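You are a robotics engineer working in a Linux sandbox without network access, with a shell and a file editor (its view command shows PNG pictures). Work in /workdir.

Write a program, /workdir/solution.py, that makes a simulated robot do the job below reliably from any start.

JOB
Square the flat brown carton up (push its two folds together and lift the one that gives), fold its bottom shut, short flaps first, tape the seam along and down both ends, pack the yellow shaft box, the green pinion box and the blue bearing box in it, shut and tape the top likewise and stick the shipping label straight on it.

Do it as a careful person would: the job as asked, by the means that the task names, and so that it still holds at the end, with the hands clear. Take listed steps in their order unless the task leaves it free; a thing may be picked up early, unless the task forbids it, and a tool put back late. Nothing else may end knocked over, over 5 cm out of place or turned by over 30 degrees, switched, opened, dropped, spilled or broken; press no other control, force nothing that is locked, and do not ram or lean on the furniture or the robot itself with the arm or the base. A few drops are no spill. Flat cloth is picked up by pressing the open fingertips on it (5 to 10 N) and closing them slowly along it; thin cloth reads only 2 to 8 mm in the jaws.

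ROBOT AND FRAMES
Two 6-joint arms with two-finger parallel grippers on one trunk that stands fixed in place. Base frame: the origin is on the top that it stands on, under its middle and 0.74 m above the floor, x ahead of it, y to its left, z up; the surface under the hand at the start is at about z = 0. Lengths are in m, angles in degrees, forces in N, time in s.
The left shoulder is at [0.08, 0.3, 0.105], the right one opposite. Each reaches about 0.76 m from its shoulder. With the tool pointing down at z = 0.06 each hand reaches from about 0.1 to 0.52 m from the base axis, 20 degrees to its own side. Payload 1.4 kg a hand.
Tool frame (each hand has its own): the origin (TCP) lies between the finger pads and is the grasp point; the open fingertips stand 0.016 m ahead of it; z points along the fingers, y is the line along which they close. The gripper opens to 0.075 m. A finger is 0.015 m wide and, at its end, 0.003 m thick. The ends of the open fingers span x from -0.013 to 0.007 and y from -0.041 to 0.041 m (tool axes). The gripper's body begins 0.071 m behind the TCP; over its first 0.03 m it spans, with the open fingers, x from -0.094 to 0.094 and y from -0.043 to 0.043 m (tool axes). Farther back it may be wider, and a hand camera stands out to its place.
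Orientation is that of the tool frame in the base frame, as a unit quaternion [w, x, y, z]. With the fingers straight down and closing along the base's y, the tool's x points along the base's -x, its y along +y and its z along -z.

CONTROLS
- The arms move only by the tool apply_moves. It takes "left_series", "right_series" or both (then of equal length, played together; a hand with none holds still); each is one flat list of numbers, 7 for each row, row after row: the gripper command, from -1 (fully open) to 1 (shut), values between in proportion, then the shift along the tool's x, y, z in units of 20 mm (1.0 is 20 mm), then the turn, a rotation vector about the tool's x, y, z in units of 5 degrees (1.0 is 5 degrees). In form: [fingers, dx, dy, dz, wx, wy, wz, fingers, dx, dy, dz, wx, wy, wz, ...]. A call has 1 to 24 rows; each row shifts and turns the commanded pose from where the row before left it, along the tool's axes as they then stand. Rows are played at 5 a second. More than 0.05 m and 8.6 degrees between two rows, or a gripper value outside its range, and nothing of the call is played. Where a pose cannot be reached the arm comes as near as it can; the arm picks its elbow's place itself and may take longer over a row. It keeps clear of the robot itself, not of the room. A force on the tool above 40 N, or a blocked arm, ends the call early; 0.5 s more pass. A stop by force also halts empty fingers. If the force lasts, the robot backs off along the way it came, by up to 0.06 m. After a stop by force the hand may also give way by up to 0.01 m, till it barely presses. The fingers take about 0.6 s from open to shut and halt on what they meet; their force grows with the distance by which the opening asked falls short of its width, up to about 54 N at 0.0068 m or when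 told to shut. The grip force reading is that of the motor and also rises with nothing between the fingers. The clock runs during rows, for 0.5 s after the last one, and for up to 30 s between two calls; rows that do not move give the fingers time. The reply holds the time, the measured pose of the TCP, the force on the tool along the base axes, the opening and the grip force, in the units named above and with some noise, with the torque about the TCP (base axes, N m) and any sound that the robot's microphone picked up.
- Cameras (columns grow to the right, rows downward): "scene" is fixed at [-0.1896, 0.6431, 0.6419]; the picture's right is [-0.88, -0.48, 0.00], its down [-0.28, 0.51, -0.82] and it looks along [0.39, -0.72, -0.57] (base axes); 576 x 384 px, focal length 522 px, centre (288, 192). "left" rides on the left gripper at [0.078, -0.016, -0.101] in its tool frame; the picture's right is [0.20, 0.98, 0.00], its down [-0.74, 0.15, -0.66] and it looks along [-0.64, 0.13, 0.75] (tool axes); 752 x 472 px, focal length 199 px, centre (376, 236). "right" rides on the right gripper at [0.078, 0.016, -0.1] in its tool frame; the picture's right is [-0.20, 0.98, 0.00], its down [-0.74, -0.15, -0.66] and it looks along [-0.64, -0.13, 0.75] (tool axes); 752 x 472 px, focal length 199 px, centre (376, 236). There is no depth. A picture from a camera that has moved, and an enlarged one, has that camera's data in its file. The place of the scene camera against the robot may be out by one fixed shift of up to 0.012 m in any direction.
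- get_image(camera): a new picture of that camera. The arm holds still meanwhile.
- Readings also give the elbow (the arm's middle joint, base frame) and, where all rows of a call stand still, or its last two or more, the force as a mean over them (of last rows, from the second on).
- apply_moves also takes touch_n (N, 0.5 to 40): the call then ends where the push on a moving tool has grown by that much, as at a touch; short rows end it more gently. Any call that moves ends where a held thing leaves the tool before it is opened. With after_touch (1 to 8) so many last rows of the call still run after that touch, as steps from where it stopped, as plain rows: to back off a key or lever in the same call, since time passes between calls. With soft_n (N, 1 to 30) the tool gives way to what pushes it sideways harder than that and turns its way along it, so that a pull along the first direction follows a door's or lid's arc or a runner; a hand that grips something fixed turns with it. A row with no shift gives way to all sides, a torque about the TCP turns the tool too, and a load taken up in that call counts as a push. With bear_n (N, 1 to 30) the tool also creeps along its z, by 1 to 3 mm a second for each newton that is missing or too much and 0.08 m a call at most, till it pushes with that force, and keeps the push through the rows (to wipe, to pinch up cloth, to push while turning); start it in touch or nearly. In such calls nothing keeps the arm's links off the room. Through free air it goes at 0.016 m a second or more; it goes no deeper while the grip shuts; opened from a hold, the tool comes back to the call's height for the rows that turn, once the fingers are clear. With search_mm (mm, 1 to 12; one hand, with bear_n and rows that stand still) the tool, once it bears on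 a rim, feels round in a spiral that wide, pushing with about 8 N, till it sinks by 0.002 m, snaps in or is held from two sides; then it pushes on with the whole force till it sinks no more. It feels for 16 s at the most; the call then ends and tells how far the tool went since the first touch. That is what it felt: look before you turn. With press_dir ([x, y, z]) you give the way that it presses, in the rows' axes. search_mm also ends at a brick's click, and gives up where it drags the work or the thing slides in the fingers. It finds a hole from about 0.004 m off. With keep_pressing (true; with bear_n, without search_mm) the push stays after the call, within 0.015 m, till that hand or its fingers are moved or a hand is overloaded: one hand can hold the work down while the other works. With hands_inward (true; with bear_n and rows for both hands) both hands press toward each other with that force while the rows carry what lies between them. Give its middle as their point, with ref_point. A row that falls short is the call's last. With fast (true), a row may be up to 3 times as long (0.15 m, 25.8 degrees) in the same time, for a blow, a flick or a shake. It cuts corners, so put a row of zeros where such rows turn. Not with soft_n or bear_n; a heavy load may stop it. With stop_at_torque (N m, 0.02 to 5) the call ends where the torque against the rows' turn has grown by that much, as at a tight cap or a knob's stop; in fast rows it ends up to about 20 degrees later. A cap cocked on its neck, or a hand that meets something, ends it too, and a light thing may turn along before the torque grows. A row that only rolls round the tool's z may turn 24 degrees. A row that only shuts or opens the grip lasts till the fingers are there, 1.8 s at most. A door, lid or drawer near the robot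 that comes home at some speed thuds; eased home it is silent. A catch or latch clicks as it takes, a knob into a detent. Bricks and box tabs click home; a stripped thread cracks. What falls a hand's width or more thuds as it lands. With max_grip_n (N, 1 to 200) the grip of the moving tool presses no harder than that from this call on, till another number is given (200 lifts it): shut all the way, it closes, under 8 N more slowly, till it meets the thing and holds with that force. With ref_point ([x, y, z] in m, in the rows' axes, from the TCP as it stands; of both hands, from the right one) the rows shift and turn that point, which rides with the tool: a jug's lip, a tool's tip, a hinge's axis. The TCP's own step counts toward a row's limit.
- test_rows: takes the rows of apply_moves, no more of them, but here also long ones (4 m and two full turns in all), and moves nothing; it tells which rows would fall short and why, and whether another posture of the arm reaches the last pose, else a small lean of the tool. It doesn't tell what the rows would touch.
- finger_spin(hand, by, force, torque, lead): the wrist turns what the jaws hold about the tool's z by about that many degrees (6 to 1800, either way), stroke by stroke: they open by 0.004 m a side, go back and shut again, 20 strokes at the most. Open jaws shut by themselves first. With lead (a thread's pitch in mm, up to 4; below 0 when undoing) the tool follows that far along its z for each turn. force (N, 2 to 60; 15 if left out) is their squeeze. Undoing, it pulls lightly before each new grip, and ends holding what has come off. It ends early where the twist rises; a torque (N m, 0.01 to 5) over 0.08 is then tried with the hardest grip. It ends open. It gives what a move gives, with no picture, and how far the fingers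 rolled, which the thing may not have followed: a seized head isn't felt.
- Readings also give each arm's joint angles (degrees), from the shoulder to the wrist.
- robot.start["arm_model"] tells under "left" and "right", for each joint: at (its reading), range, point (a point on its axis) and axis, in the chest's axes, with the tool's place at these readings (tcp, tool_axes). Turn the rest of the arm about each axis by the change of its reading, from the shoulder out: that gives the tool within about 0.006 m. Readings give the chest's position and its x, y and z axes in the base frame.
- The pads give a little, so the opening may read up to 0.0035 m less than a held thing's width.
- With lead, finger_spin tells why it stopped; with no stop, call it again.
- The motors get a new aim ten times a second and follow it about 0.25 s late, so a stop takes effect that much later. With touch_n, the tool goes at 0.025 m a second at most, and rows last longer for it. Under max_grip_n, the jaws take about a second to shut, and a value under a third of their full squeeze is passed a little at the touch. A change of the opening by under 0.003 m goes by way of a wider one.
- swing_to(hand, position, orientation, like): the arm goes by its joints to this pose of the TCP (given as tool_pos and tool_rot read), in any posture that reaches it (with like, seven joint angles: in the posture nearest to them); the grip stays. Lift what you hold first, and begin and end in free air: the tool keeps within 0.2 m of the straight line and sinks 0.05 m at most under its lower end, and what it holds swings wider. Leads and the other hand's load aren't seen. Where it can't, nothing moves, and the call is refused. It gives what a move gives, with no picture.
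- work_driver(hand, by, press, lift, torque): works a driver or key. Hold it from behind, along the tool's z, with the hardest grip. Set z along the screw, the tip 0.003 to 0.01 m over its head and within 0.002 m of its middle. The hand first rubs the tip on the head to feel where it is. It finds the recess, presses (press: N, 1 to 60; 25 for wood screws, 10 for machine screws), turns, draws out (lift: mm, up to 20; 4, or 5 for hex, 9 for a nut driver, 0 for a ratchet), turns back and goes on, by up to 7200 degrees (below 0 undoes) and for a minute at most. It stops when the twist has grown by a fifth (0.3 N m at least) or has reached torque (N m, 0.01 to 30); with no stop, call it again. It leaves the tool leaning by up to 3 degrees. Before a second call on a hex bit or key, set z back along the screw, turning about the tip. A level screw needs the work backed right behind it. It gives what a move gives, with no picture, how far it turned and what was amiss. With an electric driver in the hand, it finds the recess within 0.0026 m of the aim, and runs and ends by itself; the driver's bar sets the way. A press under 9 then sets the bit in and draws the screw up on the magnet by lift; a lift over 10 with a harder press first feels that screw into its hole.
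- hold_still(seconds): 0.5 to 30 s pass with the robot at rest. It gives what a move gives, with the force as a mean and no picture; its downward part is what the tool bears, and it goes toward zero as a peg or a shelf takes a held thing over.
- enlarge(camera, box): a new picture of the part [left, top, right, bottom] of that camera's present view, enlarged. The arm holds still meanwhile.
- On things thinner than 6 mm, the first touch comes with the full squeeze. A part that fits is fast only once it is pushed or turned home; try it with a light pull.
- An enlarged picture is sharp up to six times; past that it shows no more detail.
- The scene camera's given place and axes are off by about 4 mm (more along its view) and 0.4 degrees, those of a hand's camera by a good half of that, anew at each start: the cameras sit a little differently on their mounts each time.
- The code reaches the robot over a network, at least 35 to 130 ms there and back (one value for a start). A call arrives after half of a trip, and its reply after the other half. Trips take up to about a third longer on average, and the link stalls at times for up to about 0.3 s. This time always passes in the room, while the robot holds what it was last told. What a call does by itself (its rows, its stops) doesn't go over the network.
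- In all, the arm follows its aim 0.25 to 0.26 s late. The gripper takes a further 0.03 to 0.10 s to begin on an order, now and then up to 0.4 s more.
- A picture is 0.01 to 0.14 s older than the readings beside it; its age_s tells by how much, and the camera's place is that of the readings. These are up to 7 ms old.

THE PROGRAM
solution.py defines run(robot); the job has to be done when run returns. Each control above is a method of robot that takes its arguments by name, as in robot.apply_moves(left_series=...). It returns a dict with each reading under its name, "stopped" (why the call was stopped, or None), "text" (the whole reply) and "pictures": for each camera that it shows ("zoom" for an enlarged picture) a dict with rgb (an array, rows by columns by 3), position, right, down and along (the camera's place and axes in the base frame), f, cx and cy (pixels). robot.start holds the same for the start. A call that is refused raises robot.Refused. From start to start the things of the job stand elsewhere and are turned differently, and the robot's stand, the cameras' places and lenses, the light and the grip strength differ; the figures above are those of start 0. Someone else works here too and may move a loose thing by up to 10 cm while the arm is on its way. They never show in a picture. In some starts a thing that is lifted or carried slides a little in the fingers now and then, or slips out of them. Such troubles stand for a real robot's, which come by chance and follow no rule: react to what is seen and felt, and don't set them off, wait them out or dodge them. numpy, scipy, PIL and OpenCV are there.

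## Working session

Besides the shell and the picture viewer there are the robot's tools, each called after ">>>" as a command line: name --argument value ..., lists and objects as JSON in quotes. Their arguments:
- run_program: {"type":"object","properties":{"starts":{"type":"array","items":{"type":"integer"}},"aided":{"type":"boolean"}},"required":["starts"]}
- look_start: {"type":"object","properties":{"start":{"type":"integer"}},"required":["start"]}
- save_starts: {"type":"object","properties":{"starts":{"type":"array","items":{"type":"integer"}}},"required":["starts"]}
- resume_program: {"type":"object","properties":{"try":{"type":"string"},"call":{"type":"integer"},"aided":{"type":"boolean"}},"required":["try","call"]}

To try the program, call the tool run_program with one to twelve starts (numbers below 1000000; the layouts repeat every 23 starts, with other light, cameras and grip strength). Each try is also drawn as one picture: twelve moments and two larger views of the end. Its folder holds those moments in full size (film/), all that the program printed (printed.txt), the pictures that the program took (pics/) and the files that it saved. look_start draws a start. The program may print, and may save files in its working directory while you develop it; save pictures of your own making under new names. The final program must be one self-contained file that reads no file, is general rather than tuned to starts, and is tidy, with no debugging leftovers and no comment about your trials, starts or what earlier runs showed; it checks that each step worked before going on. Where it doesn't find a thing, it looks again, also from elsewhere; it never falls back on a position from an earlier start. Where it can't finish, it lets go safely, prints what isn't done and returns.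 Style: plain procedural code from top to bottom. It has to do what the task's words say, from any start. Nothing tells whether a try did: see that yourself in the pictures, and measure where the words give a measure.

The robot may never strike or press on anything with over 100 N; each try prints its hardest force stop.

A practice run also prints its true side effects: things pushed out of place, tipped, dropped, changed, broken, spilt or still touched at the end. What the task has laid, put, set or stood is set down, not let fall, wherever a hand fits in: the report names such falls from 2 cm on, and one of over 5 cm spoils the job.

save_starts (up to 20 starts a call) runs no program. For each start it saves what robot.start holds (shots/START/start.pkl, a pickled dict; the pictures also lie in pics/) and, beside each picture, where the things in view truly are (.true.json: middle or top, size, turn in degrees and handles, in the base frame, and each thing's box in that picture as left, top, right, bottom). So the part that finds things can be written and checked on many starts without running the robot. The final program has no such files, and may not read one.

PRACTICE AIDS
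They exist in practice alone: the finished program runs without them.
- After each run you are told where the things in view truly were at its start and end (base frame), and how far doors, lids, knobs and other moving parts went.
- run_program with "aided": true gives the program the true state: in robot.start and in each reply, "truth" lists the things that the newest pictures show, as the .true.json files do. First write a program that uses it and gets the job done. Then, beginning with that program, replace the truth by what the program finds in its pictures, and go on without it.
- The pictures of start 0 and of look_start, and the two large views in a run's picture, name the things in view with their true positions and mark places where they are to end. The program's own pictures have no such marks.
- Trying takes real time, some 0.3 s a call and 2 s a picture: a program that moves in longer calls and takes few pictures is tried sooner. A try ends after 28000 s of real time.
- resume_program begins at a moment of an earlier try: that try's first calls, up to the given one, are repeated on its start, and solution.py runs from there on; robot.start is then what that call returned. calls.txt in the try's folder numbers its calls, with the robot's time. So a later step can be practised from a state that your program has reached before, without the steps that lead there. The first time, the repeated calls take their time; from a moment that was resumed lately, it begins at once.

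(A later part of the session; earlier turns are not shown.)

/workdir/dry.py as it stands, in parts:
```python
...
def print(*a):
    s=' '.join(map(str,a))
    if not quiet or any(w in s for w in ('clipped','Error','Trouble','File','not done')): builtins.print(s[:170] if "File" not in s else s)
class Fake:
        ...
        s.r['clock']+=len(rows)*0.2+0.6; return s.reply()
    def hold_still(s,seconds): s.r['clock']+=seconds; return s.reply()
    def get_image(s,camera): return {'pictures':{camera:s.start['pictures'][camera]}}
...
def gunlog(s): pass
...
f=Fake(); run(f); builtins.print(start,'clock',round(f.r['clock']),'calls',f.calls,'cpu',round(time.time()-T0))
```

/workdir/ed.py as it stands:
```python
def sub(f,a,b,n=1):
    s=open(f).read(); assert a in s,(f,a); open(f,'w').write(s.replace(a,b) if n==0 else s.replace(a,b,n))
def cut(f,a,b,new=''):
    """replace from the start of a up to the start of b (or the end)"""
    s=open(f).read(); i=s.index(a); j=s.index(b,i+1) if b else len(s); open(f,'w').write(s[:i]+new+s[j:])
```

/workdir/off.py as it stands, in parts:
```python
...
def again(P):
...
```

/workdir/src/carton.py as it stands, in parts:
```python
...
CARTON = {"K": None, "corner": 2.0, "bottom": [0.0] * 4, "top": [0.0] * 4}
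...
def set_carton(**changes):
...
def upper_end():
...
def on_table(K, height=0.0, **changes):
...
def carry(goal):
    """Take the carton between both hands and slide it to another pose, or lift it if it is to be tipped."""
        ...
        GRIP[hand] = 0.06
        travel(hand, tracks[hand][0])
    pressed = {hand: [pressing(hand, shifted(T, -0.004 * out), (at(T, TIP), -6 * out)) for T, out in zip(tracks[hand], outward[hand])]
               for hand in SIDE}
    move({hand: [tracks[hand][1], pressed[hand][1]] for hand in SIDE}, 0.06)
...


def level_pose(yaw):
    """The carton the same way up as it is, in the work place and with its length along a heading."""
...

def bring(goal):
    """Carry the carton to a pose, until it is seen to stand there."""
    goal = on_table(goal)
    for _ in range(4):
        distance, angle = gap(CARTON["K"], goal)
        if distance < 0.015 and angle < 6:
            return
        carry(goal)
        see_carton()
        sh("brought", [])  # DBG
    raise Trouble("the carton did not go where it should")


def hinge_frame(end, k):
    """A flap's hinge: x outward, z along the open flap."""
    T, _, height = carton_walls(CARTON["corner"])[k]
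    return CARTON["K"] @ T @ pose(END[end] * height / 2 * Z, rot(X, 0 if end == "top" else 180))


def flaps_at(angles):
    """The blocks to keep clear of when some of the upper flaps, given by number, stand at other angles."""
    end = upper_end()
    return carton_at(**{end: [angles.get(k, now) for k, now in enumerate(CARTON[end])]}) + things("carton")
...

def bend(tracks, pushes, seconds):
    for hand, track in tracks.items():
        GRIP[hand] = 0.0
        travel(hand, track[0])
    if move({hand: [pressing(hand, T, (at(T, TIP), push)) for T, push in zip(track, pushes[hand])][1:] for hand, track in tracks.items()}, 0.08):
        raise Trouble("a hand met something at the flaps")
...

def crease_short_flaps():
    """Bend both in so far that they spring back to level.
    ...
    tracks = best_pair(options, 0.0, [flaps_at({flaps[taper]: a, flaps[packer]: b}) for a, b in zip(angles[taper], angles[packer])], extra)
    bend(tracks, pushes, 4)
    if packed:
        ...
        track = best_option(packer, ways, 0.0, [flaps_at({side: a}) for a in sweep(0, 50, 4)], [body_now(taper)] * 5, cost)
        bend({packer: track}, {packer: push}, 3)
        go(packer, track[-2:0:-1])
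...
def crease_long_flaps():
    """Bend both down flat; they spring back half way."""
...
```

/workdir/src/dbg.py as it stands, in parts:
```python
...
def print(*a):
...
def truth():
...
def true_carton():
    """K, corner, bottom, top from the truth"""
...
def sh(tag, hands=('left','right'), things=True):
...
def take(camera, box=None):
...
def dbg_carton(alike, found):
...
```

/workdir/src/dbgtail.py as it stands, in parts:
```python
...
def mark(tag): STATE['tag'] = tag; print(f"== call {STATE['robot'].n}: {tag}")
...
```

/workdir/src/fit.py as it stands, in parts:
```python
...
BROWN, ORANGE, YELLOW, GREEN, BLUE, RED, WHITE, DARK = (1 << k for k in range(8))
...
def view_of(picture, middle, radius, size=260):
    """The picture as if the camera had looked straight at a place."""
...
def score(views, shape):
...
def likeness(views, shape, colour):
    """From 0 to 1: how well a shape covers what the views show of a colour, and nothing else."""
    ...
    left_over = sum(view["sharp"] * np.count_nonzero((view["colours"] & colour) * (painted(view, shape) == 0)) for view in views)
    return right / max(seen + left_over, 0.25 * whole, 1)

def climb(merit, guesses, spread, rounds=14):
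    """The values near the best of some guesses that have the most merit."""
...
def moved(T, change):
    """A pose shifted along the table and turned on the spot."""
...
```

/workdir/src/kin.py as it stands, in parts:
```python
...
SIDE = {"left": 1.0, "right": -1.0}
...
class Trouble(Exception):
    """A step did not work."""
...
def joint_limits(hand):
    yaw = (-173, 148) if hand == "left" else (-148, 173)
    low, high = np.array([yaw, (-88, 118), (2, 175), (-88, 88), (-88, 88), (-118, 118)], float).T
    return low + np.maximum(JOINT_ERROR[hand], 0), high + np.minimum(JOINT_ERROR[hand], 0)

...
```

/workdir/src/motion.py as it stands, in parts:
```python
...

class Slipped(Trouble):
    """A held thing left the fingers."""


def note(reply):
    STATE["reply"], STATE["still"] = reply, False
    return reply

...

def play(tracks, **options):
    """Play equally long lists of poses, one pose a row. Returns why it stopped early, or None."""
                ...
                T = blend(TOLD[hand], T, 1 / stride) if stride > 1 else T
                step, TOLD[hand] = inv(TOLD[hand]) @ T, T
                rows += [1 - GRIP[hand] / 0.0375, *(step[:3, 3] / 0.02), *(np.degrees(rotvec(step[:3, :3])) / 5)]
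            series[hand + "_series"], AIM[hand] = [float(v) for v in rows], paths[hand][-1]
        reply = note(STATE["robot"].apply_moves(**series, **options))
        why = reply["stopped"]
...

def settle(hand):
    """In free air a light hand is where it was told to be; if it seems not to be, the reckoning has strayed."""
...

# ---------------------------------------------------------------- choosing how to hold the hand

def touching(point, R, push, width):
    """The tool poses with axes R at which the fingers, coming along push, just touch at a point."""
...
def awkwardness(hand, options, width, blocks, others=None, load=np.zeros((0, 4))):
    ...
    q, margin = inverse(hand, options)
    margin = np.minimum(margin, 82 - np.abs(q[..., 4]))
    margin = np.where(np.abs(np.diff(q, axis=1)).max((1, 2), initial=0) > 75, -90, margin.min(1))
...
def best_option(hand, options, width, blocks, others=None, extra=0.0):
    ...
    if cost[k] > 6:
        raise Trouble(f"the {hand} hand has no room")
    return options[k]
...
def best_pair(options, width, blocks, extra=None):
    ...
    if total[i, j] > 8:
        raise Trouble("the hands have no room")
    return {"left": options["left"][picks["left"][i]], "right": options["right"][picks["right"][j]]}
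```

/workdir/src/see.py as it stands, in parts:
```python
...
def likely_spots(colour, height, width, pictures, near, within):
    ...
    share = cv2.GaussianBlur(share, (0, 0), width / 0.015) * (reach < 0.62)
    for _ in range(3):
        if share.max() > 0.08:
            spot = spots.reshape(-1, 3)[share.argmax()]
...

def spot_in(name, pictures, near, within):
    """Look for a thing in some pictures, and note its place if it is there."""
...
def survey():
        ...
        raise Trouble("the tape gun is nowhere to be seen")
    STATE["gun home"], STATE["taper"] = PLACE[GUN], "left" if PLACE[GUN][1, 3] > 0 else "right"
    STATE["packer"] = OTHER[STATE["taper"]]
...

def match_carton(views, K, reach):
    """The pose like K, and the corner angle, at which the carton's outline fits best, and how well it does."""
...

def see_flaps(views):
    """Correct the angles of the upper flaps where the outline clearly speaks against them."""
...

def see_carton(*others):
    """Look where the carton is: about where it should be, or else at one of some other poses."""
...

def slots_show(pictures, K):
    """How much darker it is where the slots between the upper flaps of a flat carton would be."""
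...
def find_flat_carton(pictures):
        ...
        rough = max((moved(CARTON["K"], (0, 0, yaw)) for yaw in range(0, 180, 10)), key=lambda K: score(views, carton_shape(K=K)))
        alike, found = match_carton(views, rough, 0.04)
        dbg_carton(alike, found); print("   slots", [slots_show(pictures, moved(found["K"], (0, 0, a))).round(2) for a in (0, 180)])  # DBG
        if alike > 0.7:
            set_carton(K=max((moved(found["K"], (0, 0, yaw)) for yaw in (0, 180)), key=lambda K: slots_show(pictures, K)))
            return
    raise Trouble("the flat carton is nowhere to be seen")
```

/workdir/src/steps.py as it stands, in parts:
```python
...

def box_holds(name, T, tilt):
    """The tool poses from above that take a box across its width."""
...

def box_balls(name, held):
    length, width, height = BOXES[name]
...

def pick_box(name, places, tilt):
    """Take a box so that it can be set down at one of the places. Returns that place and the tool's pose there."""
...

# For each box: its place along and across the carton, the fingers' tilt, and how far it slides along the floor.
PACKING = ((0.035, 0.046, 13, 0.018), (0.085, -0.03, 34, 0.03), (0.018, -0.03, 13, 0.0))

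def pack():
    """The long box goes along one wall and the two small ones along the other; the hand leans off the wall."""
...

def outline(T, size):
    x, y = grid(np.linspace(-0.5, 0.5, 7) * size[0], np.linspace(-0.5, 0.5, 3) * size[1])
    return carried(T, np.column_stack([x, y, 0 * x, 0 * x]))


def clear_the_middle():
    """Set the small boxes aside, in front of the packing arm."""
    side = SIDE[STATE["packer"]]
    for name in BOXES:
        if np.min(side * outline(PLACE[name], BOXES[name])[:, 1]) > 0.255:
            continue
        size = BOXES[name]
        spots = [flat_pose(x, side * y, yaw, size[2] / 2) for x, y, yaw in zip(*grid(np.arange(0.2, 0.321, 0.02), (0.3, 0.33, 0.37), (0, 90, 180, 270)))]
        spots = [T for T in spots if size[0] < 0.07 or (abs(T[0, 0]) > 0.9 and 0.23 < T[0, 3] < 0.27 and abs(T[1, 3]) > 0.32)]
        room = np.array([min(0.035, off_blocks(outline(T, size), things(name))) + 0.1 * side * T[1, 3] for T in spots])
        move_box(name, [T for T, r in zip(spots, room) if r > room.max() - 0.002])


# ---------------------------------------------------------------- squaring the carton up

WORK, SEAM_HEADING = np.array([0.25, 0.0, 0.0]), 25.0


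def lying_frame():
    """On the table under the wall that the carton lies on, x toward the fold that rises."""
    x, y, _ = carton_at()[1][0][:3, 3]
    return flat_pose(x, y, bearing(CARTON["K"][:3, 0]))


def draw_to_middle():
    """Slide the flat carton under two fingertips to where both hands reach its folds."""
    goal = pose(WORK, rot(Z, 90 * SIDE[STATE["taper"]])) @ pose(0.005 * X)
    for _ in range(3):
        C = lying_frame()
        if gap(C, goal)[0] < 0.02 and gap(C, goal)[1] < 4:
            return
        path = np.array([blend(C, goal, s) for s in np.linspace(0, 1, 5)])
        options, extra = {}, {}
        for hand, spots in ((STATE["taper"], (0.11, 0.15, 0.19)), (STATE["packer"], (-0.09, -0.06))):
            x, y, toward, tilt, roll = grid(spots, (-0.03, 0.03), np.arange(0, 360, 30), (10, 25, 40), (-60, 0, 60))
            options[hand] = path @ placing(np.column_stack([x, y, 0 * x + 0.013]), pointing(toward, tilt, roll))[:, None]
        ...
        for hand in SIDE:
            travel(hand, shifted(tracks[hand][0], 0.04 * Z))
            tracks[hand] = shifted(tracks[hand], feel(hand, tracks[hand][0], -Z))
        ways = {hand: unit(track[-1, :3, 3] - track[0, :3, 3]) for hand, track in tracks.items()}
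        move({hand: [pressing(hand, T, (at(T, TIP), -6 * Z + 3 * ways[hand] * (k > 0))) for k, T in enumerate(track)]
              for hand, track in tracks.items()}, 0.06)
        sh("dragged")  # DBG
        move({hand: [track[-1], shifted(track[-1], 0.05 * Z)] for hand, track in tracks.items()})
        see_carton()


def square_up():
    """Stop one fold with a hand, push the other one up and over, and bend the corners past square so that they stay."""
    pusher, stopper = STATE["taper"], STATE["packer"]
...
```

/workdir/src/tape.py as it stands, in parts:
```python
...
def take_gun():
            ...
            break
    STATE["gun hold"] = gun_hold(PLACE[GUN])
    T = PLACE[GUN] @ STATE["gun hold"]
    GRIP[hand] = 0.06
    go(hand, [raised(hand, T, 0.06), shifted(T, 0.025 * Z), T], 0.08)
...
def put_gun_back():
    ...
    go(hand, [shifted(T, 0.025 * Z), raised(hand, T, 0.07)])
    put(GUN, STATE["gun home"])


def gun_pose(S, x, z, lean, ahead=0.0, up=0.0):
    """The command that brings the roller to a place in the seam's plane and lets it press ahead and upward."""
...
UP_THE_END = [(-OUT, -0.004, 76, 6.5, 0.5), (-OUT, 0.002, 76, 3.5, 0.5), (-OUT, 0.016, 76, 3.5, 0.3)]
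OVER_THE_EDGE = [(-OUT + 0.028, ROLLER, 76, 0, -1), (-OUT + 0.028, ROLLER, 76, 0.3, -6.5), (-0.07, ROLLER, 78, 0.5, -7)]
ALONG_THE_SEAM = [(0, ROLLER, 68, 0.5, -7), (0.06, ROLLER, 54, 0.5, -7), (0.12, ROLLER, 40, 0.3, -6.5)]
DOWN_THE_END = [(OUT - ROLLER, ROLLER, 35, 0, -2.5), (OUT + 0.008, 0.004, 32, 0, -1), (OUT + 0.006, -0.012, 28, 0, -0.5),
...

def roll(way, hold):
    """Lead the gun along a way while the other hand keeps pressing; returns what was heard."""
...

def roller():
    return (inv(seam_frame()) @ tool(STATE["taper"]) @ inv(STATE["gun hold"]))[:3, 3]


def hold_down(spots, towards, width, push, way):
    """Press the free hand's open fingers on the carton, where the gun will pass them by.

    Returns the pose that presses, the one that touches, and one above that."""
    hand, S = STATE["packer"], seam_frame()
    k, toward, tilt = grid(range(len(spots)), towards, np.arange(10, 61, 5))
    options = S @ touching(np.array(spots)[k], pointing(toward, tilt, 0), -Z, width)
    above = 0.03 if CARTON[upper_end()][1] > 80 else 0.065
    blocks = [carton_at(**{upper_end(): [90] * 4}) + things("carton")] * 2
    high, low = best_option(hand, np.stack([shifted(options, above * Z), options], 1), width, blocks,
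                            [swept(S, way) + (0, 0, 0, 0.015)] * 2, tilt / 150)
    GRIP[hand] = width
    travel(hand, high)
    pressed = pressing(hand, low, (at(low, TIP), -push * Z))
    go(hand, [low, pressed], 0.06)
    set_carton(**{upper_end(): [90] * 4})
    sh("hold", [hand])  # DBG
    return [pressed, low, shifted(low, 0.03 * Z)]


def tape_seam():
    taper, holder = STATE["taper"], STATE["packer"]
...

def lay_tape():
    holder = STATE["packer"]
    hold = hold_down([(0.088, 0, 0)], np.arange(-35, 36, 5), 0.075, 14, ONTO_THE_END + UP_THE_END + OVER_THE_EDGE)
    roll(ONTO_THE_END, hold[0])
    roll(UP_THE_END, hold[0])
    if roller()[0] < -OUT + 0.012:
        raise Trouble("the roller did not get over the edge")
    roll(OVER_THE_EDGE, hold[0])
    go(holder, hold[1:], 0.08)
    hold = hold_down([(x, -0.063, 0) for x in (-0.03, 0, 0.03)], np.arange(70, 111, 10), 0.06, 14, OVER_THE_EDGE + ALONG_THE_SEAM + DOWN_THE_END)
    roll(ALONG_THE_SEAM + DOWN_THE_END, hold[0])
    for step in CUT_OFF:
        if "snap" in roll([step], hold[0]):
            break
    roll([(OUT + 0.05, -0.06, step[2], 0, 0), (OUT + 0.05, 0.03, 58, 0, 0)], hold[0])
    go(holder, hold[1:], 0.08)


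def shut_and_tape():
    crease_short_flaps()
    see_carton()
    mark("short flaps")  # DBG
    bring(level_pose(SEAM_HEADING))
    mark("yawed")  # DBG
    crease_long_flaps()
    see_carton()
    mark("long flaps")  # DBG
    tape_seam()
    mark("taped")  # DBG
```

View /workdir/v/a.png

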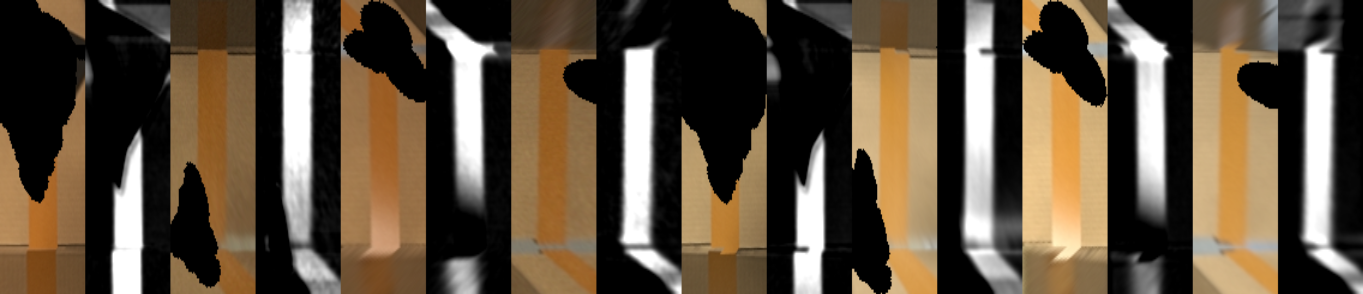

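```bash
cd /workdir && cp -r src /tmp/src_ctx7 && cat > /tmp/e1.py <<'E'
exec(open('/workdir/ed.py').read())
# ---- kin / motion
sub('src/kin.py','(-88, 88), (-88, 88), (-118, 118)]','(-87, 87), (-87, 87), (-118, 118)]')
m='src/motion.py'
sub(m,'''                step, TOLD[hand] = inv(TOLD[hand]) @ T, T
                rows += [1 - GRIP[hand] / 0.0375, *(step[:3, 3] / 0.02), *(np.degrees(rotvec(step[:3, :3])) / 5)]
            series[hand + "_series"], AIM[hand] = [float(v) for v in rows], paths[hand][-1]
''','''                rows += row(hand, TOLD[hand], T)
                TOLD[hand] = T
            series[hand + "_series"], AIM[hand] = rows, paths[hand][-1]
''')
sub(m,'''def play(tracks''','''def row(hand, before, after):
    step = inv(before) @ after
    return [float(v) for v in (1 - GRIP[hand] / 0.0375, *(step[:3, 3] / 0.02), *(np.degrees(rotvec(step[:3, :3])) / 5))]


def play(tracks''')
sub(m,'''    row, here = re.search(r"row (\\d+)", why), tool(hand)
    k = min(int(row.group(1)) if row else len(path), len(path) - 1)''','''    number, here = re.search(r"row (\\d+)", why), tool(hand)
    k = min(int(number.group(1)) if number else len(path), len(path) - 1)''')
sub(m,'''class Slipped(Trouble):
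    """A held thing left the fingers."""
''','''class Slipped(Trouble):
    """A held thing left the fingers."""


class NoRoom(Trouble):
    """No posture of the arm will do."""
''')
sub(m,'raise Trouble(f"the {hand} hand has no room")','raise NoRoom(f"the {hand} hand has no room")',0)
sub(m,'raise Trouble("the hands have no room")','raise NoRoom("the hands have no room")')
sub(m,'''def settle(hand):''','''def allowed(hand, poses):
    """Whether the robot would take the hand through some poses; it keeps a wide berth round the arm's foot."""
    there = forward(hand, np.linspace(*inverse(hand, [AIM[hand], poses[0]])[0], 10))[0]
    told = [TOLD[hand]] + [as_read(hand, T) for T in (*there[1:], *poses[1:])]
    rows = [v for A, B in zip(told, told[1:]) for v in row(hand, A, B)]
    return not re.search(r"row (9|\\d\\d)", STATE["robot"].test_rows(**{hand + "_series": rows})["text"])


def settle(hand):''')
sub(m,'margin = np.minimum(margin, 82 - np.abs(q[..., 4]))','margin = np.minimum.reduce([margin, 82 - np.abs(q[..., 4]), 170 - q[..., 2]])')
sub(m,'''

# ---------------------------------------------------------------- choosing how''','''

def draw_back():
    """Take the empty hands off whatever they may press on."""
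    for hand in SIDE:
        if not len(LOAD[hand]) and off_blocks(body_now(hand)[:-14], things() + [block(pose(), (3, 3, 0))]) < 0.02:
            set_aim(hand, tool(hand))
            go(hand, raised(hand, AIM[hand] @ pose(-0.025 * Z), 0.02), 0.08)


# ---------------------------------------------------------------- choosing how''')
# ---- fit
sub('src/fit.py','return right / max(seen + left_over, 0.25 * whole, 1)','return right / max(seen + 0.7 * left_over, 0.25 * whole, 1)')
# ---- see
s='src/see.py'
sub(s,'''    STATE["gun home"], STATE["taper"] = PLACE[GUN], "left" if PLACE[GUN][1, 3] > 0 else "right"''','''    STATE["taper"] = "left" if PLACE[GUN][1, 3] > 0 else "right"''')
cut(s,'def match_carton','def see_flaps','''def match_carton(views, reach, K, corner):
    """The pose and the corner angle, near those given, at which the carton's outline fits best, and how well it does."""
    loose = not any(CARTON["bottom"][k] > 60 for k in (0, 2))

    def state(change):
        angle = np.clip(corner + change[3], *((2, 135) if loose else (87, 92)))
        return {"K": on_table(moved(K, change), corner=angle), "corner": angle}

    def merit(change):
        return score(views, carton_shape(**state(change)))

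    guesses = np.random.default_rng(0).uniform(-1, 1, (int(3000 * reach), 4)) * (reach, reach, 600 * reach, 400 * reach)
    found = state(climb(merit, [np.zeros(4), *guesses], (0.012, 0.012, 5, 5)))
    return likeness(views, carton_shape(**found), BROWN), found


''')
cut(s,'def see_carton','def slots_show','''def carton_outline():
    view = view_of(take("scene"), CARTON["K"][:3, 3], 0.4)
    return view["colours"] & BROWN > 0, cv2.erode(view["seen"], np.ones((5, 5))) > 0


def carton_stayed():
    """Make sure that the fixed camera shows the carton as it did when that was last looked at."""
    (before, seen_before), (now, seen_now) = STATE["outline"], carton_outline()
    changed = cv2.erode(np.uint8((before ^ now) & seen_before & seen_now), np.ones((3, 3)))
    share = changed.sum() / (1000 + np.count_nonzero((before | now) & seen_before & seen_now))
    print(f"   stayed {share:.3f}", np.count_nonzero((before | now) & seen_before & seen_now)) if share > 0.004 else 0  # DBG
    if share > 0.04:
        raise Trouble("the carton has been moved")


def see_carton(*others):
    """Look where the carton is: about as it should be, or else at one of some other poses, each with its corner angle."""
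    for reach in (0.02, 0.15):
        pictures = overview()
        views = carton_views(pictures, CARTON["K"][:3, 3], 0.27 + reach / 2)
        alike, found = max((match_carton(views, reach, *guess) for guess in ((CARTON["K"], CARTON["corner"]), *others)), key=lambda fit: fit[0])
        dbg_carton(alike, found)  # DBG
        if alike > (0.87 if reach < 0.1 else 0.75):
            set_carton(**found)
            if abs(CARTON["K"][2, 2]) > 0.9:
                see_flaps(views)
            STATE["outline"] = carton_outline()
            return pictures
    raise Trouble("the carton can't be made out")


''')
sub(s,'alike, found = match_carton(views, rough, 0.04)','alike, found = match_carton(views, 0.04, rough, 2)')
sub(s,'''key=lambda K: slots_show(pictures, K)))
            return''','''key=lambda K: slots_show(pictures, K)))
            STATE["outline"] = carton_outline()
            return''')
# ---- carton
c='src/carton.py'
sub(c,'''        travel(hand, tracks[hand][0])
    pressed =''','''        travel(hand, tracks[hand][0])
    carton_stayed()
    pressed =''')
cut(c,'def bring(','def hinge_frame','''def bring(goal):
    """Carry the carton to a pose, until it is seen to stand there."""
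    for _ in range(4):
        before = CARTON["K"]
        distance, angle = gap(before, on_table(goal))
        if distance < 0.015 and angle < 6:
            return
        carry(goal)
        see_carton((before, CARTON["corner"]))
        sh("brought", [])  # DBG
        if CARTON["K"][2, :3] @ goal[2, :3] < 0.9:
            break
    raise Trouble("the carton did not go where it should")


def turn_over(*poses):
    """Bring the carton to one pose after the other, from the one that has the same side up as it has now."""
    for K in poses[np.argmax([K[2, :3] @ CARTON["K"][2, :3] for K in poses]):]:
        bring(K)


''')
sub(c,'''def bend(tracks, pushes, seconds):
    for hand, track in tracks.items():
        GRIP[hand] = 0.0
        travel(hand, track[0])
''','''def approach(tracks):
    for hand, track in tracks.items():
        GRIP[hand] = 0.0
        travel(hand, track[0])


def bend(tracks, pushes, seconds):
''')
sub(c,'''    bend(tracks, pushes, 4)''','''    approach(tracks)
    carton_stayed()
    bend(tracks, pushes, 4)''',0)
sub(c,'''        bend({packer: track}''','''        approach({packer: track})
        bend({packer: track}''')
# ---- steps
t='src/steps.py'
cut(t,'def box_holds','def box_balls','''def box_holds(name, tilts):
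    """The tool's poses from above, in a box's frame, that take it across its width, and the cost of each."""
    length, _, height = BOXES[name]
    turn, tilt, along = grid(range(0, 360, 180 if length > 0.07 else 90), tilts, (-0.03, 0, 0.03) if length > 0.07 and len(tilts) > 1 else 0)
    level = np.maximum(0.005 + np.abs(tilt) / 9000, height - 0.024) - height / 2
    return placing(np.outer(along, X) + np.outer(level, Z), pointing(turn, tilt, 0)), np.abs(tilt) / 150 + 10 * np.abs(along)


''')
cut(t,'def pick_box','# For each box: its place','''def choose_hold(name, places, tilts):
    """How to hold a box, and at which of some places it can then be set down."""
    hand, (holds, cost) = STATE["packer"], box_holds(name, tilts)
    starts, ends = PLACE[name] @ holds, np.array(places)[:, None] @ holds
    cost = cost + awkwardness(hand, np.stack([starts, shifted(starts, 0.04 * Z)], 1), GRIP[hand], [things(name)] * 2)
    cost = cost + awkwardness(hand, ends.reshape(-1, 1, 4, 4), BOXES[name][1], [things(name)]).reshape(len(places), -1)
    for k in np.argsort(cost.min(0)):
        print("   pick", name, k, cost[:, k].min().round(2)) if cost[:, k].min() < 6 else 0  # DBG
        if cost[:, k].min() < 6 and allowed(hand, [raised(hand, starts[k], 0.06), starts[k]]):
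            return holds[k], places[cost[:, k].argmin()]
    raise NoRoom(f"the hand can't get at the {name}")


def pick_box(name, places, tilts):
    """Take a box so that it can be set down at one of the places. Returns that place and the tool's pose there."""
    hand, (length, width, _) = STATE["packer"], BOXES[name]
    GRIP[hand] = min(0.075, width + 0.03)
    for _ in range(4):
        held, place = choose_hold(name, places, tilts)
        planned = PLACE[name] @ held
        travel(hand, raised(hand, planned, 0.06))
        if still_there(name, hand):
            break
    else:
        raise Trouble(f"the {name} can't be made out")
    alike = PLACE[name] @ pose(R=rot(Z, range(0, 360, 180 if length > 0.07 else 90)))
    hold = min(alike @ held, key=lambda T: gap(T, planned)[1])
    go(hand, [shifted(hold, 0.035 * Z), hold], 0.08)
    jaws(hand, 0.0, max_grip_n=30)
    if abs(opening(hand) - width) > 0.008:
        raise Slipped(f"the {name} is not in the fingers")
    carrying(hand, box_balls(name, inv(held)))
    del WORLD[name]
    go(hand, raised(hand, hold, 0.06))
    return place, place @ held


def lost(name, hand):
    """Open the hand that has missed or lost a thing, and find that again."""
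    below = tool(hand)[:3, 3] * (1, 1, 0)
    carrying(hand)
    set_aim(hand, tool(hand))
    jaws(hand, 0.075)
    if AIM[hand][2, 3] < 0.07:
        go(hand, raised(hand, AIM[hand], 0.06))
    search(name, hand, below)


def set_box_down(name, end, over, slide=np.zeros(3)):
    """Come straight down from a height, slide the last bit and let go."""
    hand = STATE["packer"]
    way = [raised(hand, shifted(end, -slide), height) for height in np.linspace(over, 0.012, 1 + int(over / 0.03))]
    travel(hand, way[0])
    if over > HEIGHT:
        carton_stayed()
    if go(hand, way[1:], 0.1) and tool(hand)[2, 3] > end[2, 3] + 0.02:
        go(hand, way[0])
        raise Trouble(f"the {name} met something on its way down")
    sh("low", [hand])  # DBG
    go(hand, shifted(end, -0.002 * Z), 0.04)
    jaws(hand, BOXES[name][1] + 0.01)
    carrying(hand)
    go(hand, way[::-1])


def move_box(name, places, tilts, *descent):
    """Carry a box to one of the places; if that goes wrong, it is put back."""
    hand = STATE["packer"]
    for _ in range(4):
        try:
            place, end = pick_box(name, places, tilts)
            set_box_down(name, end, *descent)
            put(name, place)
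            print("   set", name, place[:3, 3].round(3), {k: v for k, v in truth().get(name, {}).items() if k in ("centre", "yaw", "tilt")})  # DBG
            return
        except Slipped:
            lost(name, hand)
        finally:
            if len(LOAD[hand]):
                set_box_down(name, PLACE[name] @ inv(place) @ end, 0.05)
                put(name, PLACE[name])
    raise Trouble(f"the {name} could not be moved")


''')
E
python3 /tmp/e1.py
```

```text
(no output)
```

```bash
cd /workdir && cat > /tmp/e2.py <<'E'
exec(open('/workdir/ed.py').read())
t='src/steps.py'
sub(t,'''        finally:
            if len(LOAD[hand]):
                set_box_down(name, PLACE[name] @ inv(place) @ end, 0.05)
                put(name, PLACE[name])
''','')
sub(t,'"""Carry a box to one of the places; if that goes wrong, it is put back."""','"""Carry a box to one of the places."""')
sub(t,'''    del WORLD[name]
    go(hand, raised(hand, hold, 0.06))
    return place, place @ held''','''    STATE["picked"] = name, hold @ inv(held), held
    del WORLD[name]
    go(hand, raised(hand, hold, 0.06))
    return place, held''')
sub(t,"Returns that place and the tool's pose there.","Returns that place and the tool's pose on the box.")
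sub(t,'''def set_box_down(name, end, over, slide=np.zeros(3)):''','''def set_box_down(name, place, held, over=0.05, slide=np.zeros(3)):''')
sub(t,'''    hand = STATE["packer"]
    way = [raised''','''    hand, end = STATE["packer"], place @ held
    way = [raised''')
sub(t,'''    carrying(hand)
    go(hand, way[::-1])''','''    carrying(hand)
    put(name, place)
    go(hand, way[::-1])''')
sub(t,'''            place, end = pick_box(name, places, tilts)
            set_box_down(name, end, *descent)
            put(name, place)
            print("   set", name, place[:3, 3].round(3), ''','''            set_box_down(name, *pick_box(name, places, tilts), *descent)
            print("   set", name, PLACE[name][:3, 3].round(3), ''')
cut(t,'def pack():','# ---------------------------------------------------------------- squaring','''def outline(T, size):
    x, y = grid(np.linspace(-0.5, 0.5, 7) * size[0], np.linspace(-0.5, 0.5, 3) * size[1])
    return carried(T, np.column_stack([x, y, 0 * x, 0 * x]))


def set_aside(name):
    """Move a box to a free spot in front of the packing arm."""
    side, size = SIDE[STATE["packer"]], BOXES[name]
    choices = ((0.25, 0.27), (0.33, 0.37), (0, 180)) if size[0] > 0.07 else (np.arange(0.24, 0.331, 0.03), (0.3, 0.33, 0.37), (0, 90, 180, 270))
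    spots = [flat_pose(x, side * y, yaw, size[2] / 2) for x, y, yaw in zip(*grid(*choices))]
    room = np.array([min(0.035, off_blocks(outline(T, size), things(name))) + 0.1 * side * T[1, 3] for T in spots])
    move_box(name, [T for T, r in zip(spots, room) if r > room.max() - 0.002], (0, 15, -15, 30, -30))


def clear_the_middle():
    for name in BOXES:
        if np.min(SIDE[STATE["packer"]] * outline(PLACE[name], BOXES[name])[:, 1]) < 0.255:
            set_aside(name)


def floor_frame():
    """On the floor of the upright carton, x along it and away from the packing arm."""
    K = CARTON["K"]
    away = bearing(K[:3, 3] - arm_base(STATE["packer"]))
    return flat_pose(K[0, 3], K[1, 3], away + wrap(bearing(K[:3, 0]) - away, 180), 2 * CARD)


def is_packed(name):
    return np.all(np.abs(at(inv(floor_frame()), PLACE[name][:3, 3]))[:2] < (LENGTH / 2, WIDTH / 2))


def look_inside():
    """Make sure that each box shows in the carton."""
    hand, floor = STATE["packer"], floor_frame()
    picture = look(hand, at(floor, 0.36 * Z), floor[:3, 3])
    inside = sampled(picture, at(floor, np.stack(np.meshgrid(np.arange(-0.115, 0.115, 0.002), np.arange(-0.08, 0.08, 0.002), 0.025), -1)[:, :, 0]))
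    for name, (length, width, _) in BOXES.items():
        share = np.count_nonzero(inside["colours"] & LOOKS[name][1][0][1]) * 0.002 ** 2 / (length * width)
        print("   inside", name, round(share, 2))  # DBG
        if share < 0.1:
            search(name, hand, floor[:3, 3])
            if not is_packed(name):
                raise Trouble(f"the {name} is not in the carton")


def pack():
    """The long box goes along one wall and the two small ones along the other; the hand leans off the wall."""
    side = SIDE[STATE["taper"]]
    bring(level_pose(SEAM_HEADING))
    for name, (x, y, tilt, slide) in zip(BOXES, PACKING):
        if name in STATE["packed"]:
            continue
        floor = floor_frame()
        place = floor @ pose((x, side * y, BOXES[name][2] / 2 + 0.004), rot(X, 10 * side * np.sign(y)))
        plan = place @ pose(R=rot(Z, range(0, 360, 180 if BOXES[name][0] > 0.07 else 90))), [tilt], 0.21, slide * floor[:3, 0]
        try:
            move_box(name, *plan)
        except NoRoom:
            set_aside(name)
            move_box(name, *plan)
        STATE["packed"].add(name)
        del WORLD[name]
    look_inside()


''')
sub(t,'''            if not is_packed(name):
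                raise''','''            if not is_packed(name):
                STATE["packed"].remove(name)
                raise''')
sub(t,'''                raise Trouble(f"the {name} is not in the carton")
''','''                raise Trouble(f"the {name} is not in the carton")
            del WORLD[name]
''')
sub(t,'''        plan = place''','''        how = place''');sub(t,'*plan)','*how)',0)
sub(t,'@ pose(0.005 * X)','@ pose(-0.005 * X)')
sub(t,'''            travel(hand, shifted(tracks[hand][0], 0.04 * Z))
            tracks[hand] = shifted''','''            travel(hand, shifted(tracks[hand][0], 0.04 * Z))
        carton_stayed()
        for hand in SIDE:
            tracks[hand] = shifted''')
sub(t,'''for hand, track in tracks.items()})
        see_carton()
''','''for hand, track in tracks.items()})
        before = CARTON["K"]
        set_carton(K=goal @ inv(C) @ before)
        see_carton((blend(before, CARTON["K"], 0.6), 2))
    raise Trouble("the flat carton does not slide")
''')
sub(t,'''    for _ in range(3):
        C = lying_frame()''','''    for _ in range(5):
        C = lying_frame()''')
cut(t,'def square_up():',None,'''def sheared(corner):
    """The lying carton's pose at another corner angle."""
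    return CARTON["K"] @ carton_walls(CARTON["corner"])[1][0] @ inv(carton_walls(corner)[1][0])


def push_folds_together(seconds):
    """Stop one fold with a hand, push the other one up and over, and hold the corners bent past square for a while."""
    pusher, stopper = STATE["taper"], STATE["packer"]
    C, corner = lying_frame(), CARTON["corner"]
    along, flat = C[:3, 0], corner < 15
    angles = np.array([2, 5, 10, 20, 32, 45, 60, 75, 90, 105, 120, 135])
    angles = angles if flat else np.array([corner - 10, corner - 5, *angles[angles > corner]])
    radius = WIDTH + (0.002 if flat else -0.008)
    folds = at(C, np.column_stack([LENGTH / 2 + radius * cos(angles), 0 * angles, CARD + radius * sin(angles)]))
    ways = unit(at(C, (-LENGTH / 2, 0, 0)) - folds)
    pushes = np.interp(angles, *(((2, 5, 10, 60, 90, 135), (5, 7, 10, 10, 7, 5)) if flat else ((corner, 135), (0, 5))))[:, None] * ways
    askew, tilt, lean, roll = grid((-10, 0, 10), np.arange(-10, 31, 5), np.arange(-30, 31, 10), (-90, 90))
    axes = rot(along, lean) @ pointing(bearing(-along) + askew, tilt, roll)
    options = placing((folds + 0.003 * along)[:, None], axes, TIP - 0.003 * Z)
    extra = [((tilt - np.interp(a, (10, 75), (25, 0))) / (6 + a / 4)) ** 2 + (lean / (10 + a)) ** 2 + (askew / 30) ** 2 for a in angles]
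    track = options[range(len(angles)), best_track(pusher, shifted(options, 0.01 * (Z + along)), 0.0, [things("carton")] * len(angles), extra)]
    stops = placing(at(C, (-0.133, 0, 0.002)), pointing(bearing(along) + 5 * SIDE[stopper], [22, 40], 90 * SIDE[stopper]))

    beside = shifted(track[0], 0.012 * along)
    approach({stopper: [shifted(stops[0], 0.04 * Z - 0.01 * along)], pusher: [shifted(beside, 0.04 * flat * Z)]})
    carton_stayed()
    stops = shifted(stops, feel(stopper, stops[0], -Z) - 0.004 * Z)
    go(stopper, stops[0])
    if flat:
        track = shifted(track, feel(pusher, beside, -Z, 0.006, 0.024) + 0.006 * Z)
        track = shifted(track, feel(pusher, track[0], -along, 0.012, 0.04))
    else:
        track[2:] = shifted(track[2:], -0.012 * along)
    pressed = np.array([pressing(pusher, T, (at(T, TIP), push)) for T, push in zip(track, pushes)])
    sh("in")  # DBG
    for k in range(len(angles) - 4):  # DBG
        go(pusher, pressed[k], 0.06); sh(str(angles[k]), [pusher]) if flat and 2 < k < 8 else 0  # DBG
    if 0: go(pusher, pressed[:-4], 0.06)
    move({pusher: pressed[-4], stopper: stops[1]}, 0.07)
    go(pusher, pressed[-3:], 0.1)
    pause(seconds)
    sh("136")  # DBG
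    go(pusher, track[-2:-5:-1], 0.12)
    go(pusher, shifted(track[-4], 0.1 * along))
    nudge(stopper, 0.05 * Z - 0.04 * along)
    others = [(sheared(angle), angle) for angle in (2, 50)]
    set_carton(K=shifted(sheared(85), -0.01 * along), corner=85)
    see_carton(*others)
    sh("rest", [])  # DBG


def lying_pose():
    return pose(WORK, rot(Z, 90 * SIDE[STATE["taper"]]) @ rot(X, -90))


def square_up():
    """The card springs back, but less each time that it is bent."""
    for _ in range(8):
        if CARTON["corner"] > 86:
            return
        if CARTON["corner"] < 15:
            draw_to_middle()
        elif gap(on_table(lying_pose()), sheared(90))[0] > 0.04 or gap(lying_pose(), CARTON["K"])[1] > 10:
            bring(lying_pose())
        push_folds_together(np.clip(0.8 * (84 - CARTON["corner"]), 0.5, 8))
    raise Trouble("the carton does not stay square")
''')
p='src/tape.py'
sub(p,'''    STATE["gun hold"] = gun_hold(PLACE[GUN])
''','''    STATE["gun hold"] = gun_hold(PLACE[GUN])
    STATE.setdefault("gun home", PLACE[GUN])
''')
sub(p,'''    put(GUN, STATE["gun home"])''','''    put(GUN, STATE.pop("gun home"))''')
sub(p,'''def gun_pose(S, x, z, lean, ahead=0.0, up=0.0):''','''def gun_pose(S, x, z, lean, ahead=0.0, up=0.0):''')
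sub(p,'(-0.07, ROLLER, 78, 0.5, -7)]','(-0.082, ROLLER, 77, 0.5, -7)]')
sub(p,'ALONG_THE_SEAM = [(0, ROLLER, 68, 0.5, -7),','ALONG_THE_SEAM = [(-0.06, ROLLER, 77, 0.5, -7), (0, ROLLER, 68, 0.5, -7),')
cut(p,'def roll(way','def hold_down','''def roller():
    return (inv(seam_frame()) @ tool(STATE["taper"]) @ inv(STATE["gun hold"]))[:3, 3]


def holding(T, ahead=0.0):
    """The command with which the free hand holds the carton down against the roller's push."""
    return pressing(STATE["packer"], T, (at(T, TIP), -14 * Z - 0.5 * ahead * seam_frame()[:3, 0]))


def roll(way, held):
    """Lead the gun along a way, steering it back to the seam, while the other hand keeps pressing. Returns what was heard."""
    heard = ""
    for step in way:
        S = seam_frame() @ pose(STATE["steer"] * Y)
        for _ in range(2):
            stopped = move({STATE["taper"]: gun_pose(S, *step), STATE["packer"]: holding(held, step[3])}, 0.05, 22)
            heard += STATE["reply"].get("heard", "")
            gunlog(step)  # DBG
            if not stopped:
                break
        STATE["steer"] = np.clip(STATE["steer"] - 0.5 * roller()[1], -0.012, 0.012)
    return heard


''')
sub(p,'def hold_down(spots, towards, width, push, way):','def hold_down(spots, towards, width, way):')
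sub(p,'''where the gun will pass them by.

    Returns the pose that presses, the one that touches, and one above that."""''','''where the gun will pass them by. Returns the pose that touches."""''')
sub(p,'''    pressed = pressing(hand, low, (at(low, TIP), -push * Z))
    go(hand, [low, pressed], 0.06)''','''    if above > 0.03:
        carton_stayed()
    go(hand, [low, holding(low)], 0.06)''')
sub(p,'''    return [pressed, low, shifted(low, 0.03 * Z)]''','''    return low''')
cut(p,'def tape_seam():',None,'''def lay_tape():
    holder, STATE["steer"] = STATE["packer"], 0.0
    held = hold_down([(0.088, 0, 0)], np.arange(-35, 36, 5), 0.075, ONTO_THE_END + UP_THE_END + OVER_THE_EDGE)
    roll(ONTO_THE_END + UP_THE_END + OVER_THE_EDGE, held)
    go(holder, [held, shifted(held, 0.03 * Z)], 0.08)
    held = hold_down([(x, -0.063, 0) for x in (-0.03, 0, 0.03)], np.arange(70, 111, 10), 0.06, OVER_THE_EDGE + ALONG_THE_SEAM + DOWN_THE_END)
    roll(ALONG_THE_SEAM + DOWN_THE_END, held)
    for step in CUT_OFF:
        if "snap" in roll([step], held):
            break
    roll([(OUT + 0.05, -0.06, step[2], 0, 0), (OUT + 0.05, 0.03, 58, 0, 0)], held)
    go(holder, [held, shifted(held, 0.03 * Z)], 0.08)


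def with_gun(*actions):
    """Do some things with the gun in the hand, taking it up again whenever it slips out on the way."""
    hand = STATE["taper"]
    for action in actions:
        for tries_left in (3, 2, 1, 0):
            try:
                if not WEIGHT[hand]:
                    take_gun()
                action()
                break
            except Slipped:
                lost(GUN, hand)
                if not tries_left or action is lay_tape:
                    raise


def bare_length():
    """How much of the seam and of the walls below its ends shows no tape. Taped card is richer in colour."""
    S, end = seam_frame(), LENGTH / 2 + CARD
    along, across = np.arange(-end - 0.04, end + 0.04, 0.002), np.linspace(-0.07, 0.07, 71)
    below = np.maximum(np.abs(along) - end, 0)
    track = np.stack(np.broadcast_arrays(np.clip(along, -end, end)[:, None], across, -below[:, None]), -1)
    pictures = [look(STATE["taper"], at(S, (0.27, 0.12, 0.12)), at(S, (0.1, 0, -0.03))),
                look(STATE["packer"], at(S, (-0.25, -0.12, 0.12)), at(S, (-0.1, 0, -0.03)))]
    taped = np.abs(np.abs(along) - end) < 0.01
    for picture in pictures + overview():
        strip = sampled(picture, at(S, track))
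        richness = np.log((strip["rgb"][..., 0] + 1.0) / (strip["rgb"][..., 2] + 1.0))
        plain = np.median(richness[:, np.abs(across) > 0.045], 1)
        sides = [np.median(richness[:, np.abs(across - y) < 0.005], 1) for y in (-0.007, 0.007)]
        facing_it = (below == 0) | (np.sign(along) * at(inv(S), picture["pose"][:3, 3])[0] > end + 0.02)
        taped |= facing_it & (plain > 0.2) & (np.minimum(*sides) > plain + 0.2)
    print("   tape", "".join("#" if t else "." for t in taped[::3]))  # DBG
    return 0.002 * np.count_nonzero(~taped)


def tape_seam():
    """Lay a strip along the seam, and another one if that has left a gap."""
    for _ in range(3):
        bring(level_pose(SEAM_HEADING))
        with_gun(lambda: travel(STATE["taper"], gun_pose(seam_frame(), -OUT - 0.04, 0, 76)), lay_tape, put_gun_back)
        mark("tape laid")  # DBG
        see_carton()
        if bare_length() < 0.01:
            return
    raise Trouble("the tape does not cover the seam")


def fold_shut():
    """Short flaps first, then the long ones, which stay half up until they are taped."""
    for _ in range(5):
        flaps = CARTON[upper_end()]
        if min(flaps[0::2]) < 70:
            bring(level_pose(SEAM_HEADING) if upper_end() == "top" else shifted(level_pose(90), 0.02 * X))
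            crease_short_flaps()
        elif min(flaps[1::2]) < 40:
            bring(level_pose(SEAM_HEADING))
            crease_long_flaps()
        else:
            return
        see_carton()
        mark("flaps")  # DBG
    raise Trouble("the flaps do not stay down")
''')
open('src/main.py','w').write('''

# ---------------------------------------------------------------- the job

def stand_bottom_up():
    turn_over(lying_pose(), shifted(lying_pose() @ pose(R=rot(X, -90)), 0.02 * X))


def stand_upright():
    """End over end, in two goes."""
    R = STATE.setdefault("bottom up", level_pose(0)[:3, :3])
    turn_over(pose(WORK, rot(Z, SEAM_HEADING) @ R), pose(WORK + 0.05 * X, rot(Y, 90) @ R), pose(WORK, rot(Z, SEAM_HEADING) @ rot(Y, 180) @ R))


def let_go():
    """Take the hands off the work and put down what they hold."""
    draw_back()
    if len(LOAD[STATE["packer"]]):
        set_box_down(*STATE["picked"])
    if "gun home" in STATE:
        with_gun(put_gun_back)
    for hand in SIDE:
        travel(hand, rest_pose(hand))


STEPS = [("find the things", survey),
         ("set the small boxes aside", clear_the_middle),
         ("square the carton up", square_up),
         ("stand it bottom up", stand_bottom_up),
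         ("fold the bottom shut", fold_shut),
         ("tape the bottom", tape_seam),
         ("stand it upright", stand_upright),
         ("pack the boxes", pack),
         ("fold the top shut", fold_shut),
         ("tape the top", tape_seam),
         ("stick the label on", stick_label)]


def attempt(what, step):
    """Do a step; when it goes wrong, let go, look again and begin it anew. Tells whether it got done."""
    troubles = Trouble, STATE["robot"].Refused
    for tried in range(4):
        try:
            if tried and step is not survey:
                see_carton()
            step()
            return True
        except troubles as trouble:
            print(f"Could not {what}: {trouble}.")
            import traceback; print("      at", *[f"{f.name}:{f.lineno}" for f in traceback.extract_tb(trouble.__traceback__)][1:])  # DBG
            mark("trouble")  # DBG
            if tried >= STATE.get("patience", 9): return False  # DBG
        try:
            let_go()
        except troubles as trouble:
            print(f"Could not let go: {trouble}.")
    return False


def run(robot):
    connect(robot)
    STATE.update(taper="left", packer="right", packed=set())
    for k, (what, step) in enumerate(STEPS):
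        if not attempt(what, step):
            print("Not done:", ", ".join(what for what, _ in STEPS[k:]))
            return
        mark(what)  # DBG
    print("Done.")
''')
E
python3 /tmp/e2.py && echo "src/kin.py src/shapes.py src/motion.py src/pictures.py src/calibrate.py src/fit.py src/see.py src/carton.py src/steps.py src/tape.py src/label.py src/main.py" > parts.txt && echo "STATE['patience']=2" > exp/e33.py && python3 - <<'E'
exec(open('/workdir/ed.py').read())
d='/workdir/dry.py'
cut(d,'def see_carton','def spot_in','''def see_carton(*a,**k): overview()
def find_flat_carton(p):
    c=true_carton(); set_carton(K=c['K'],corner=c['corner'])
def carton_stayed(): pass
def look_inside(): look(STATE['packer'], at(floor_frame(), 0.36 * Z), floor_frame()[:3, 3])
_bl=bare_length
def sampled(p,pts): return {'rgb':np.zeros(pts.shape)}
def bare_length(): _bl(); return 0
''')
sub(d,"    def hold_still","    def test_rows(s,**k): return {'text':''}\n    def hold_still")
sub(d,"'not done'","'ot done','Could not'")
E
./mk.sh exp/e33.py && python3 dry.py 4 | grep -v "option\|touch" | tail -70
```

```text
03:56:17
[460s/5] half
[462s/5] carried
[469s/5] brought
   track left [169 169 169 169 169 169] [0.3 0.2 0.2 0.2 0.1 0.1]
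[478s/6] in
[484s/6] 136
[494s/6] rest
   track left [169 169 169 169 169 169] [0.3 0.2 0.2 0.2 0.1 0.1]
[503s/6] in
[509s/6] 136
[519s/6] rest
   track left [169 169 169 169 169 169] [0.3 0.2 0.2 0.2 0.1 0.1]
[528s/6] in
[534s/6] 136
[545s/6] rest
   track left [169 169 169 169 169 169] [0.3 0.2 0.2 0.2 0.1 0.1]
[554s/6] in
[560s/6] 136
[570s/6] rest
Could not square the carton up: the carton does not stay square.
      at square_up:1690
== call 330: trouble
   pair 2126 2642 cost 0.96 0.59 room 0.255
[580s/7] squeeze
[582s/7] half
[583s/7] carried
[590s/7] brought
   track left [169 169 169 169 169 169] [0.3 0.2 0.2 0.2 0.1 0.1]
[599s/7] in
[605s/7] 136
[615s/7] rest
   track left [169 169 169 169 169 169] [0.3 0.2 0.2 0.2 0.1 0.1]
[625s/7] in
[631s/7] 136
[641s/7] rest
   track left [169 169 169 169 169 169] [0.3 0.2 0.2 0.2 0.1 0.1]
[650s/7] in
[656s/7] 136
[666s/7] rest
   track left [169 169 169 169 169 169] [0.3 0.2 0.2 0.2 0.1 0.1]
[675s/8] in
[681s/8] 136
[692s/8] rest
   pair 2126 2642 cost 0.96 0.59 room 0.255
[699s/8] squeeze
[700s/8] half
[701s/8] carried
[708s/8] brought
   track left [169 169 169 169 169 169] [0.3 0.2 0.2 0.2 0.1 0.1]
[718s/8] in
[724s/8] 136
[734s/9] rest
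   track left [169 169 169 169 169 169] [0.3 0.2 0.2 0.2 0.1 0.1]
[743s/9] in
[749s/9] 136
[759s/9] rest
   track left [169 169 169 169 169 169] [0.3 0.2 0.2 0.2 0.1 0.1]
[768s/9] in
[774s/9] 136
[785s/9] rest
   track left [169 169 169 169 169 169] [0.3 0.2 0.2 0.2 0.1 0.1]
[794s/9] in
[800s/9] 136
[810s/9] rest
Could not square the carton up: the carton does not stay square.
      at square_up:1690
== call 470: trouble
Not done: square the carton up, stand it bottom up, fold the bottom shut, tape the bottom, stand it upright, pack the boxes, fold the top shut, tape the top, stick the la
== call 470: end
4 clock 810 calls 468 cpu 9
```

```bash
cd /workdir && python3 - <<'E'
exec(open('/workdir/ed.py').read())
sub('/workdir/dry.py',"def see_carton(*a,**k): overview()","""def see_carton(*a,**k):
    overview()
    if CARTON['corner']==85:
        c=89 if STATE.get('again') else 79; STATE['again']=1; set_carton(K=sheared(c),corner=c)""")
E
python3 dry.py 4 | grep -v "option\|touch\|^\[" | tail -70; for s in 1 3 8 13 14 17; do python3 dry.py $s -q; done
```

```text
== call 22: calibrated
== call 22: find the things
   pick yellow shaft box 19 0.5
   set yellow shaft box [ 0.27  -0.37   0.017] {'centre': [0.103, -0.1, 0.017], 'yaw': -80.0, 'tilt': 0}
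   pick blue bearing box 0 0.21
   set blue bearing box [ 0.24 -0.3   0.01] {'centre': [0.215, -0.051, 0.01], 'yaw': 134.0, 'tilt': 0}
== call 42: set the small boxes aside
   pair 441 207 cost -0.07 -0.01 room 0.120
   track left [231 231 231 217 201 185 171 169 169 169 169 169] [0.1 0.1 0.1 0.2 0.2 0.3 0.3 0.3 0.3 0.2 0.2 0.1]
   track left [169 169 169 169 169 169] [0.2 0.3 0.2 0.2 0.1 0.1]
== call 92: square the carton up
   pair 2126 2642 cost 0.91 0.78 room 0.256
   pair 1113 1932 cost 1.13 1.11 room 0.248
clipped left [0.255 0.165 0.125] [ 11.  19. 136.  87. -66.  68.] 0.2
== call 108: stand it bottom up
   pair 1591 977 cost 0.43 0.55 room 0.030
== call 115: flaps
   pair 1277 10 cost 1.26 0.55 room 0.169
   pair 1221 871 cost 0.14 0.25 room 0.034
== call 130: flaps
== call 130: fold the bottom shut
   settle left 0.038 7.8
   settle left 0.018 8.2
   settle left 0.026 4.1
== call 175: tape laid
   settle left 0.012 0.4
   tape .....####......................................###.....
== call 182: tape the bottom
   pair 2430 2023 cost 0.93 0.64 room 0.185
   pair 1953 2896 cost 0.78 0.95 room 0.184
== call 198: stand it upright
   pick yellow shaft box 1 0.47
   set yellow shaft box [0.262 0.056 0.029] {'centre': [0.103, -0.1, 0.017], 'yaw': -80.0, 'tilt': 0}
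   pick green pinion box 0 1.13
   set green pinion box [0.34  0.009 0.027] {}
   pick blue bearing box 0 0.6
   set blue bearing box [ 0.279 -0.02   0.022] {'centre': [0.215, -0.051, 0.01], 'yaw': 134.0, 'tilt': 0}
== call 229: pack the boxes
   pair 2173 1327 cost 3.45 0.34 room 0.024
== call 241: flaps
   pair 1195 984 cost 0.17 0.15 room 0.030
== call 248: flaps
== call 248: fold the top shut
   settle left 0.037 7.7
   settle left 0.018 8.2
   settle left 0.024 4.1
== call 293: tape laid
   settle left 0.011 0.4
   tape .....####......................................###.....
== call 300: tape the top
   pinch -30 33 1 0.76
== call 325: stick the label on
Done.
== call 325: end
4 clock 669 calls 320 cpu 15
clipped left [0.255 0.165 0.125] [ 11.  19. 136.  87. -66.  68.] 0.2
1 clock 678 calls 327 cpu 15
clipped left [0.255 0.165 0.125] [ 11.  19. 136.  87. -66.  68.] 0.2
3 clock 681 calls 329 cpu 16
clipped left [0.255 0.165 0.125] [ 11.  19. 136.  87. -66.  68.] 0.2
8 clock 675 calls 327 cpu 16
clipped left [0.255 0.165 0.125] [ 11.  19. 136.  87. -66.  68.] 0.2
13 clock 674 calls 327 cpu 15
clipped left [0.255 0.165 0.125] [ 11.  19. 136.  87. -66.  68.] 0.2
14 clock 672 calls 327 cpu 15
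clipped left [0.255 0.165 0.125] [ 11.  19. 136.  87. -66.  68.] 0.2
17 clock 674 calls 327 cpu 16
```

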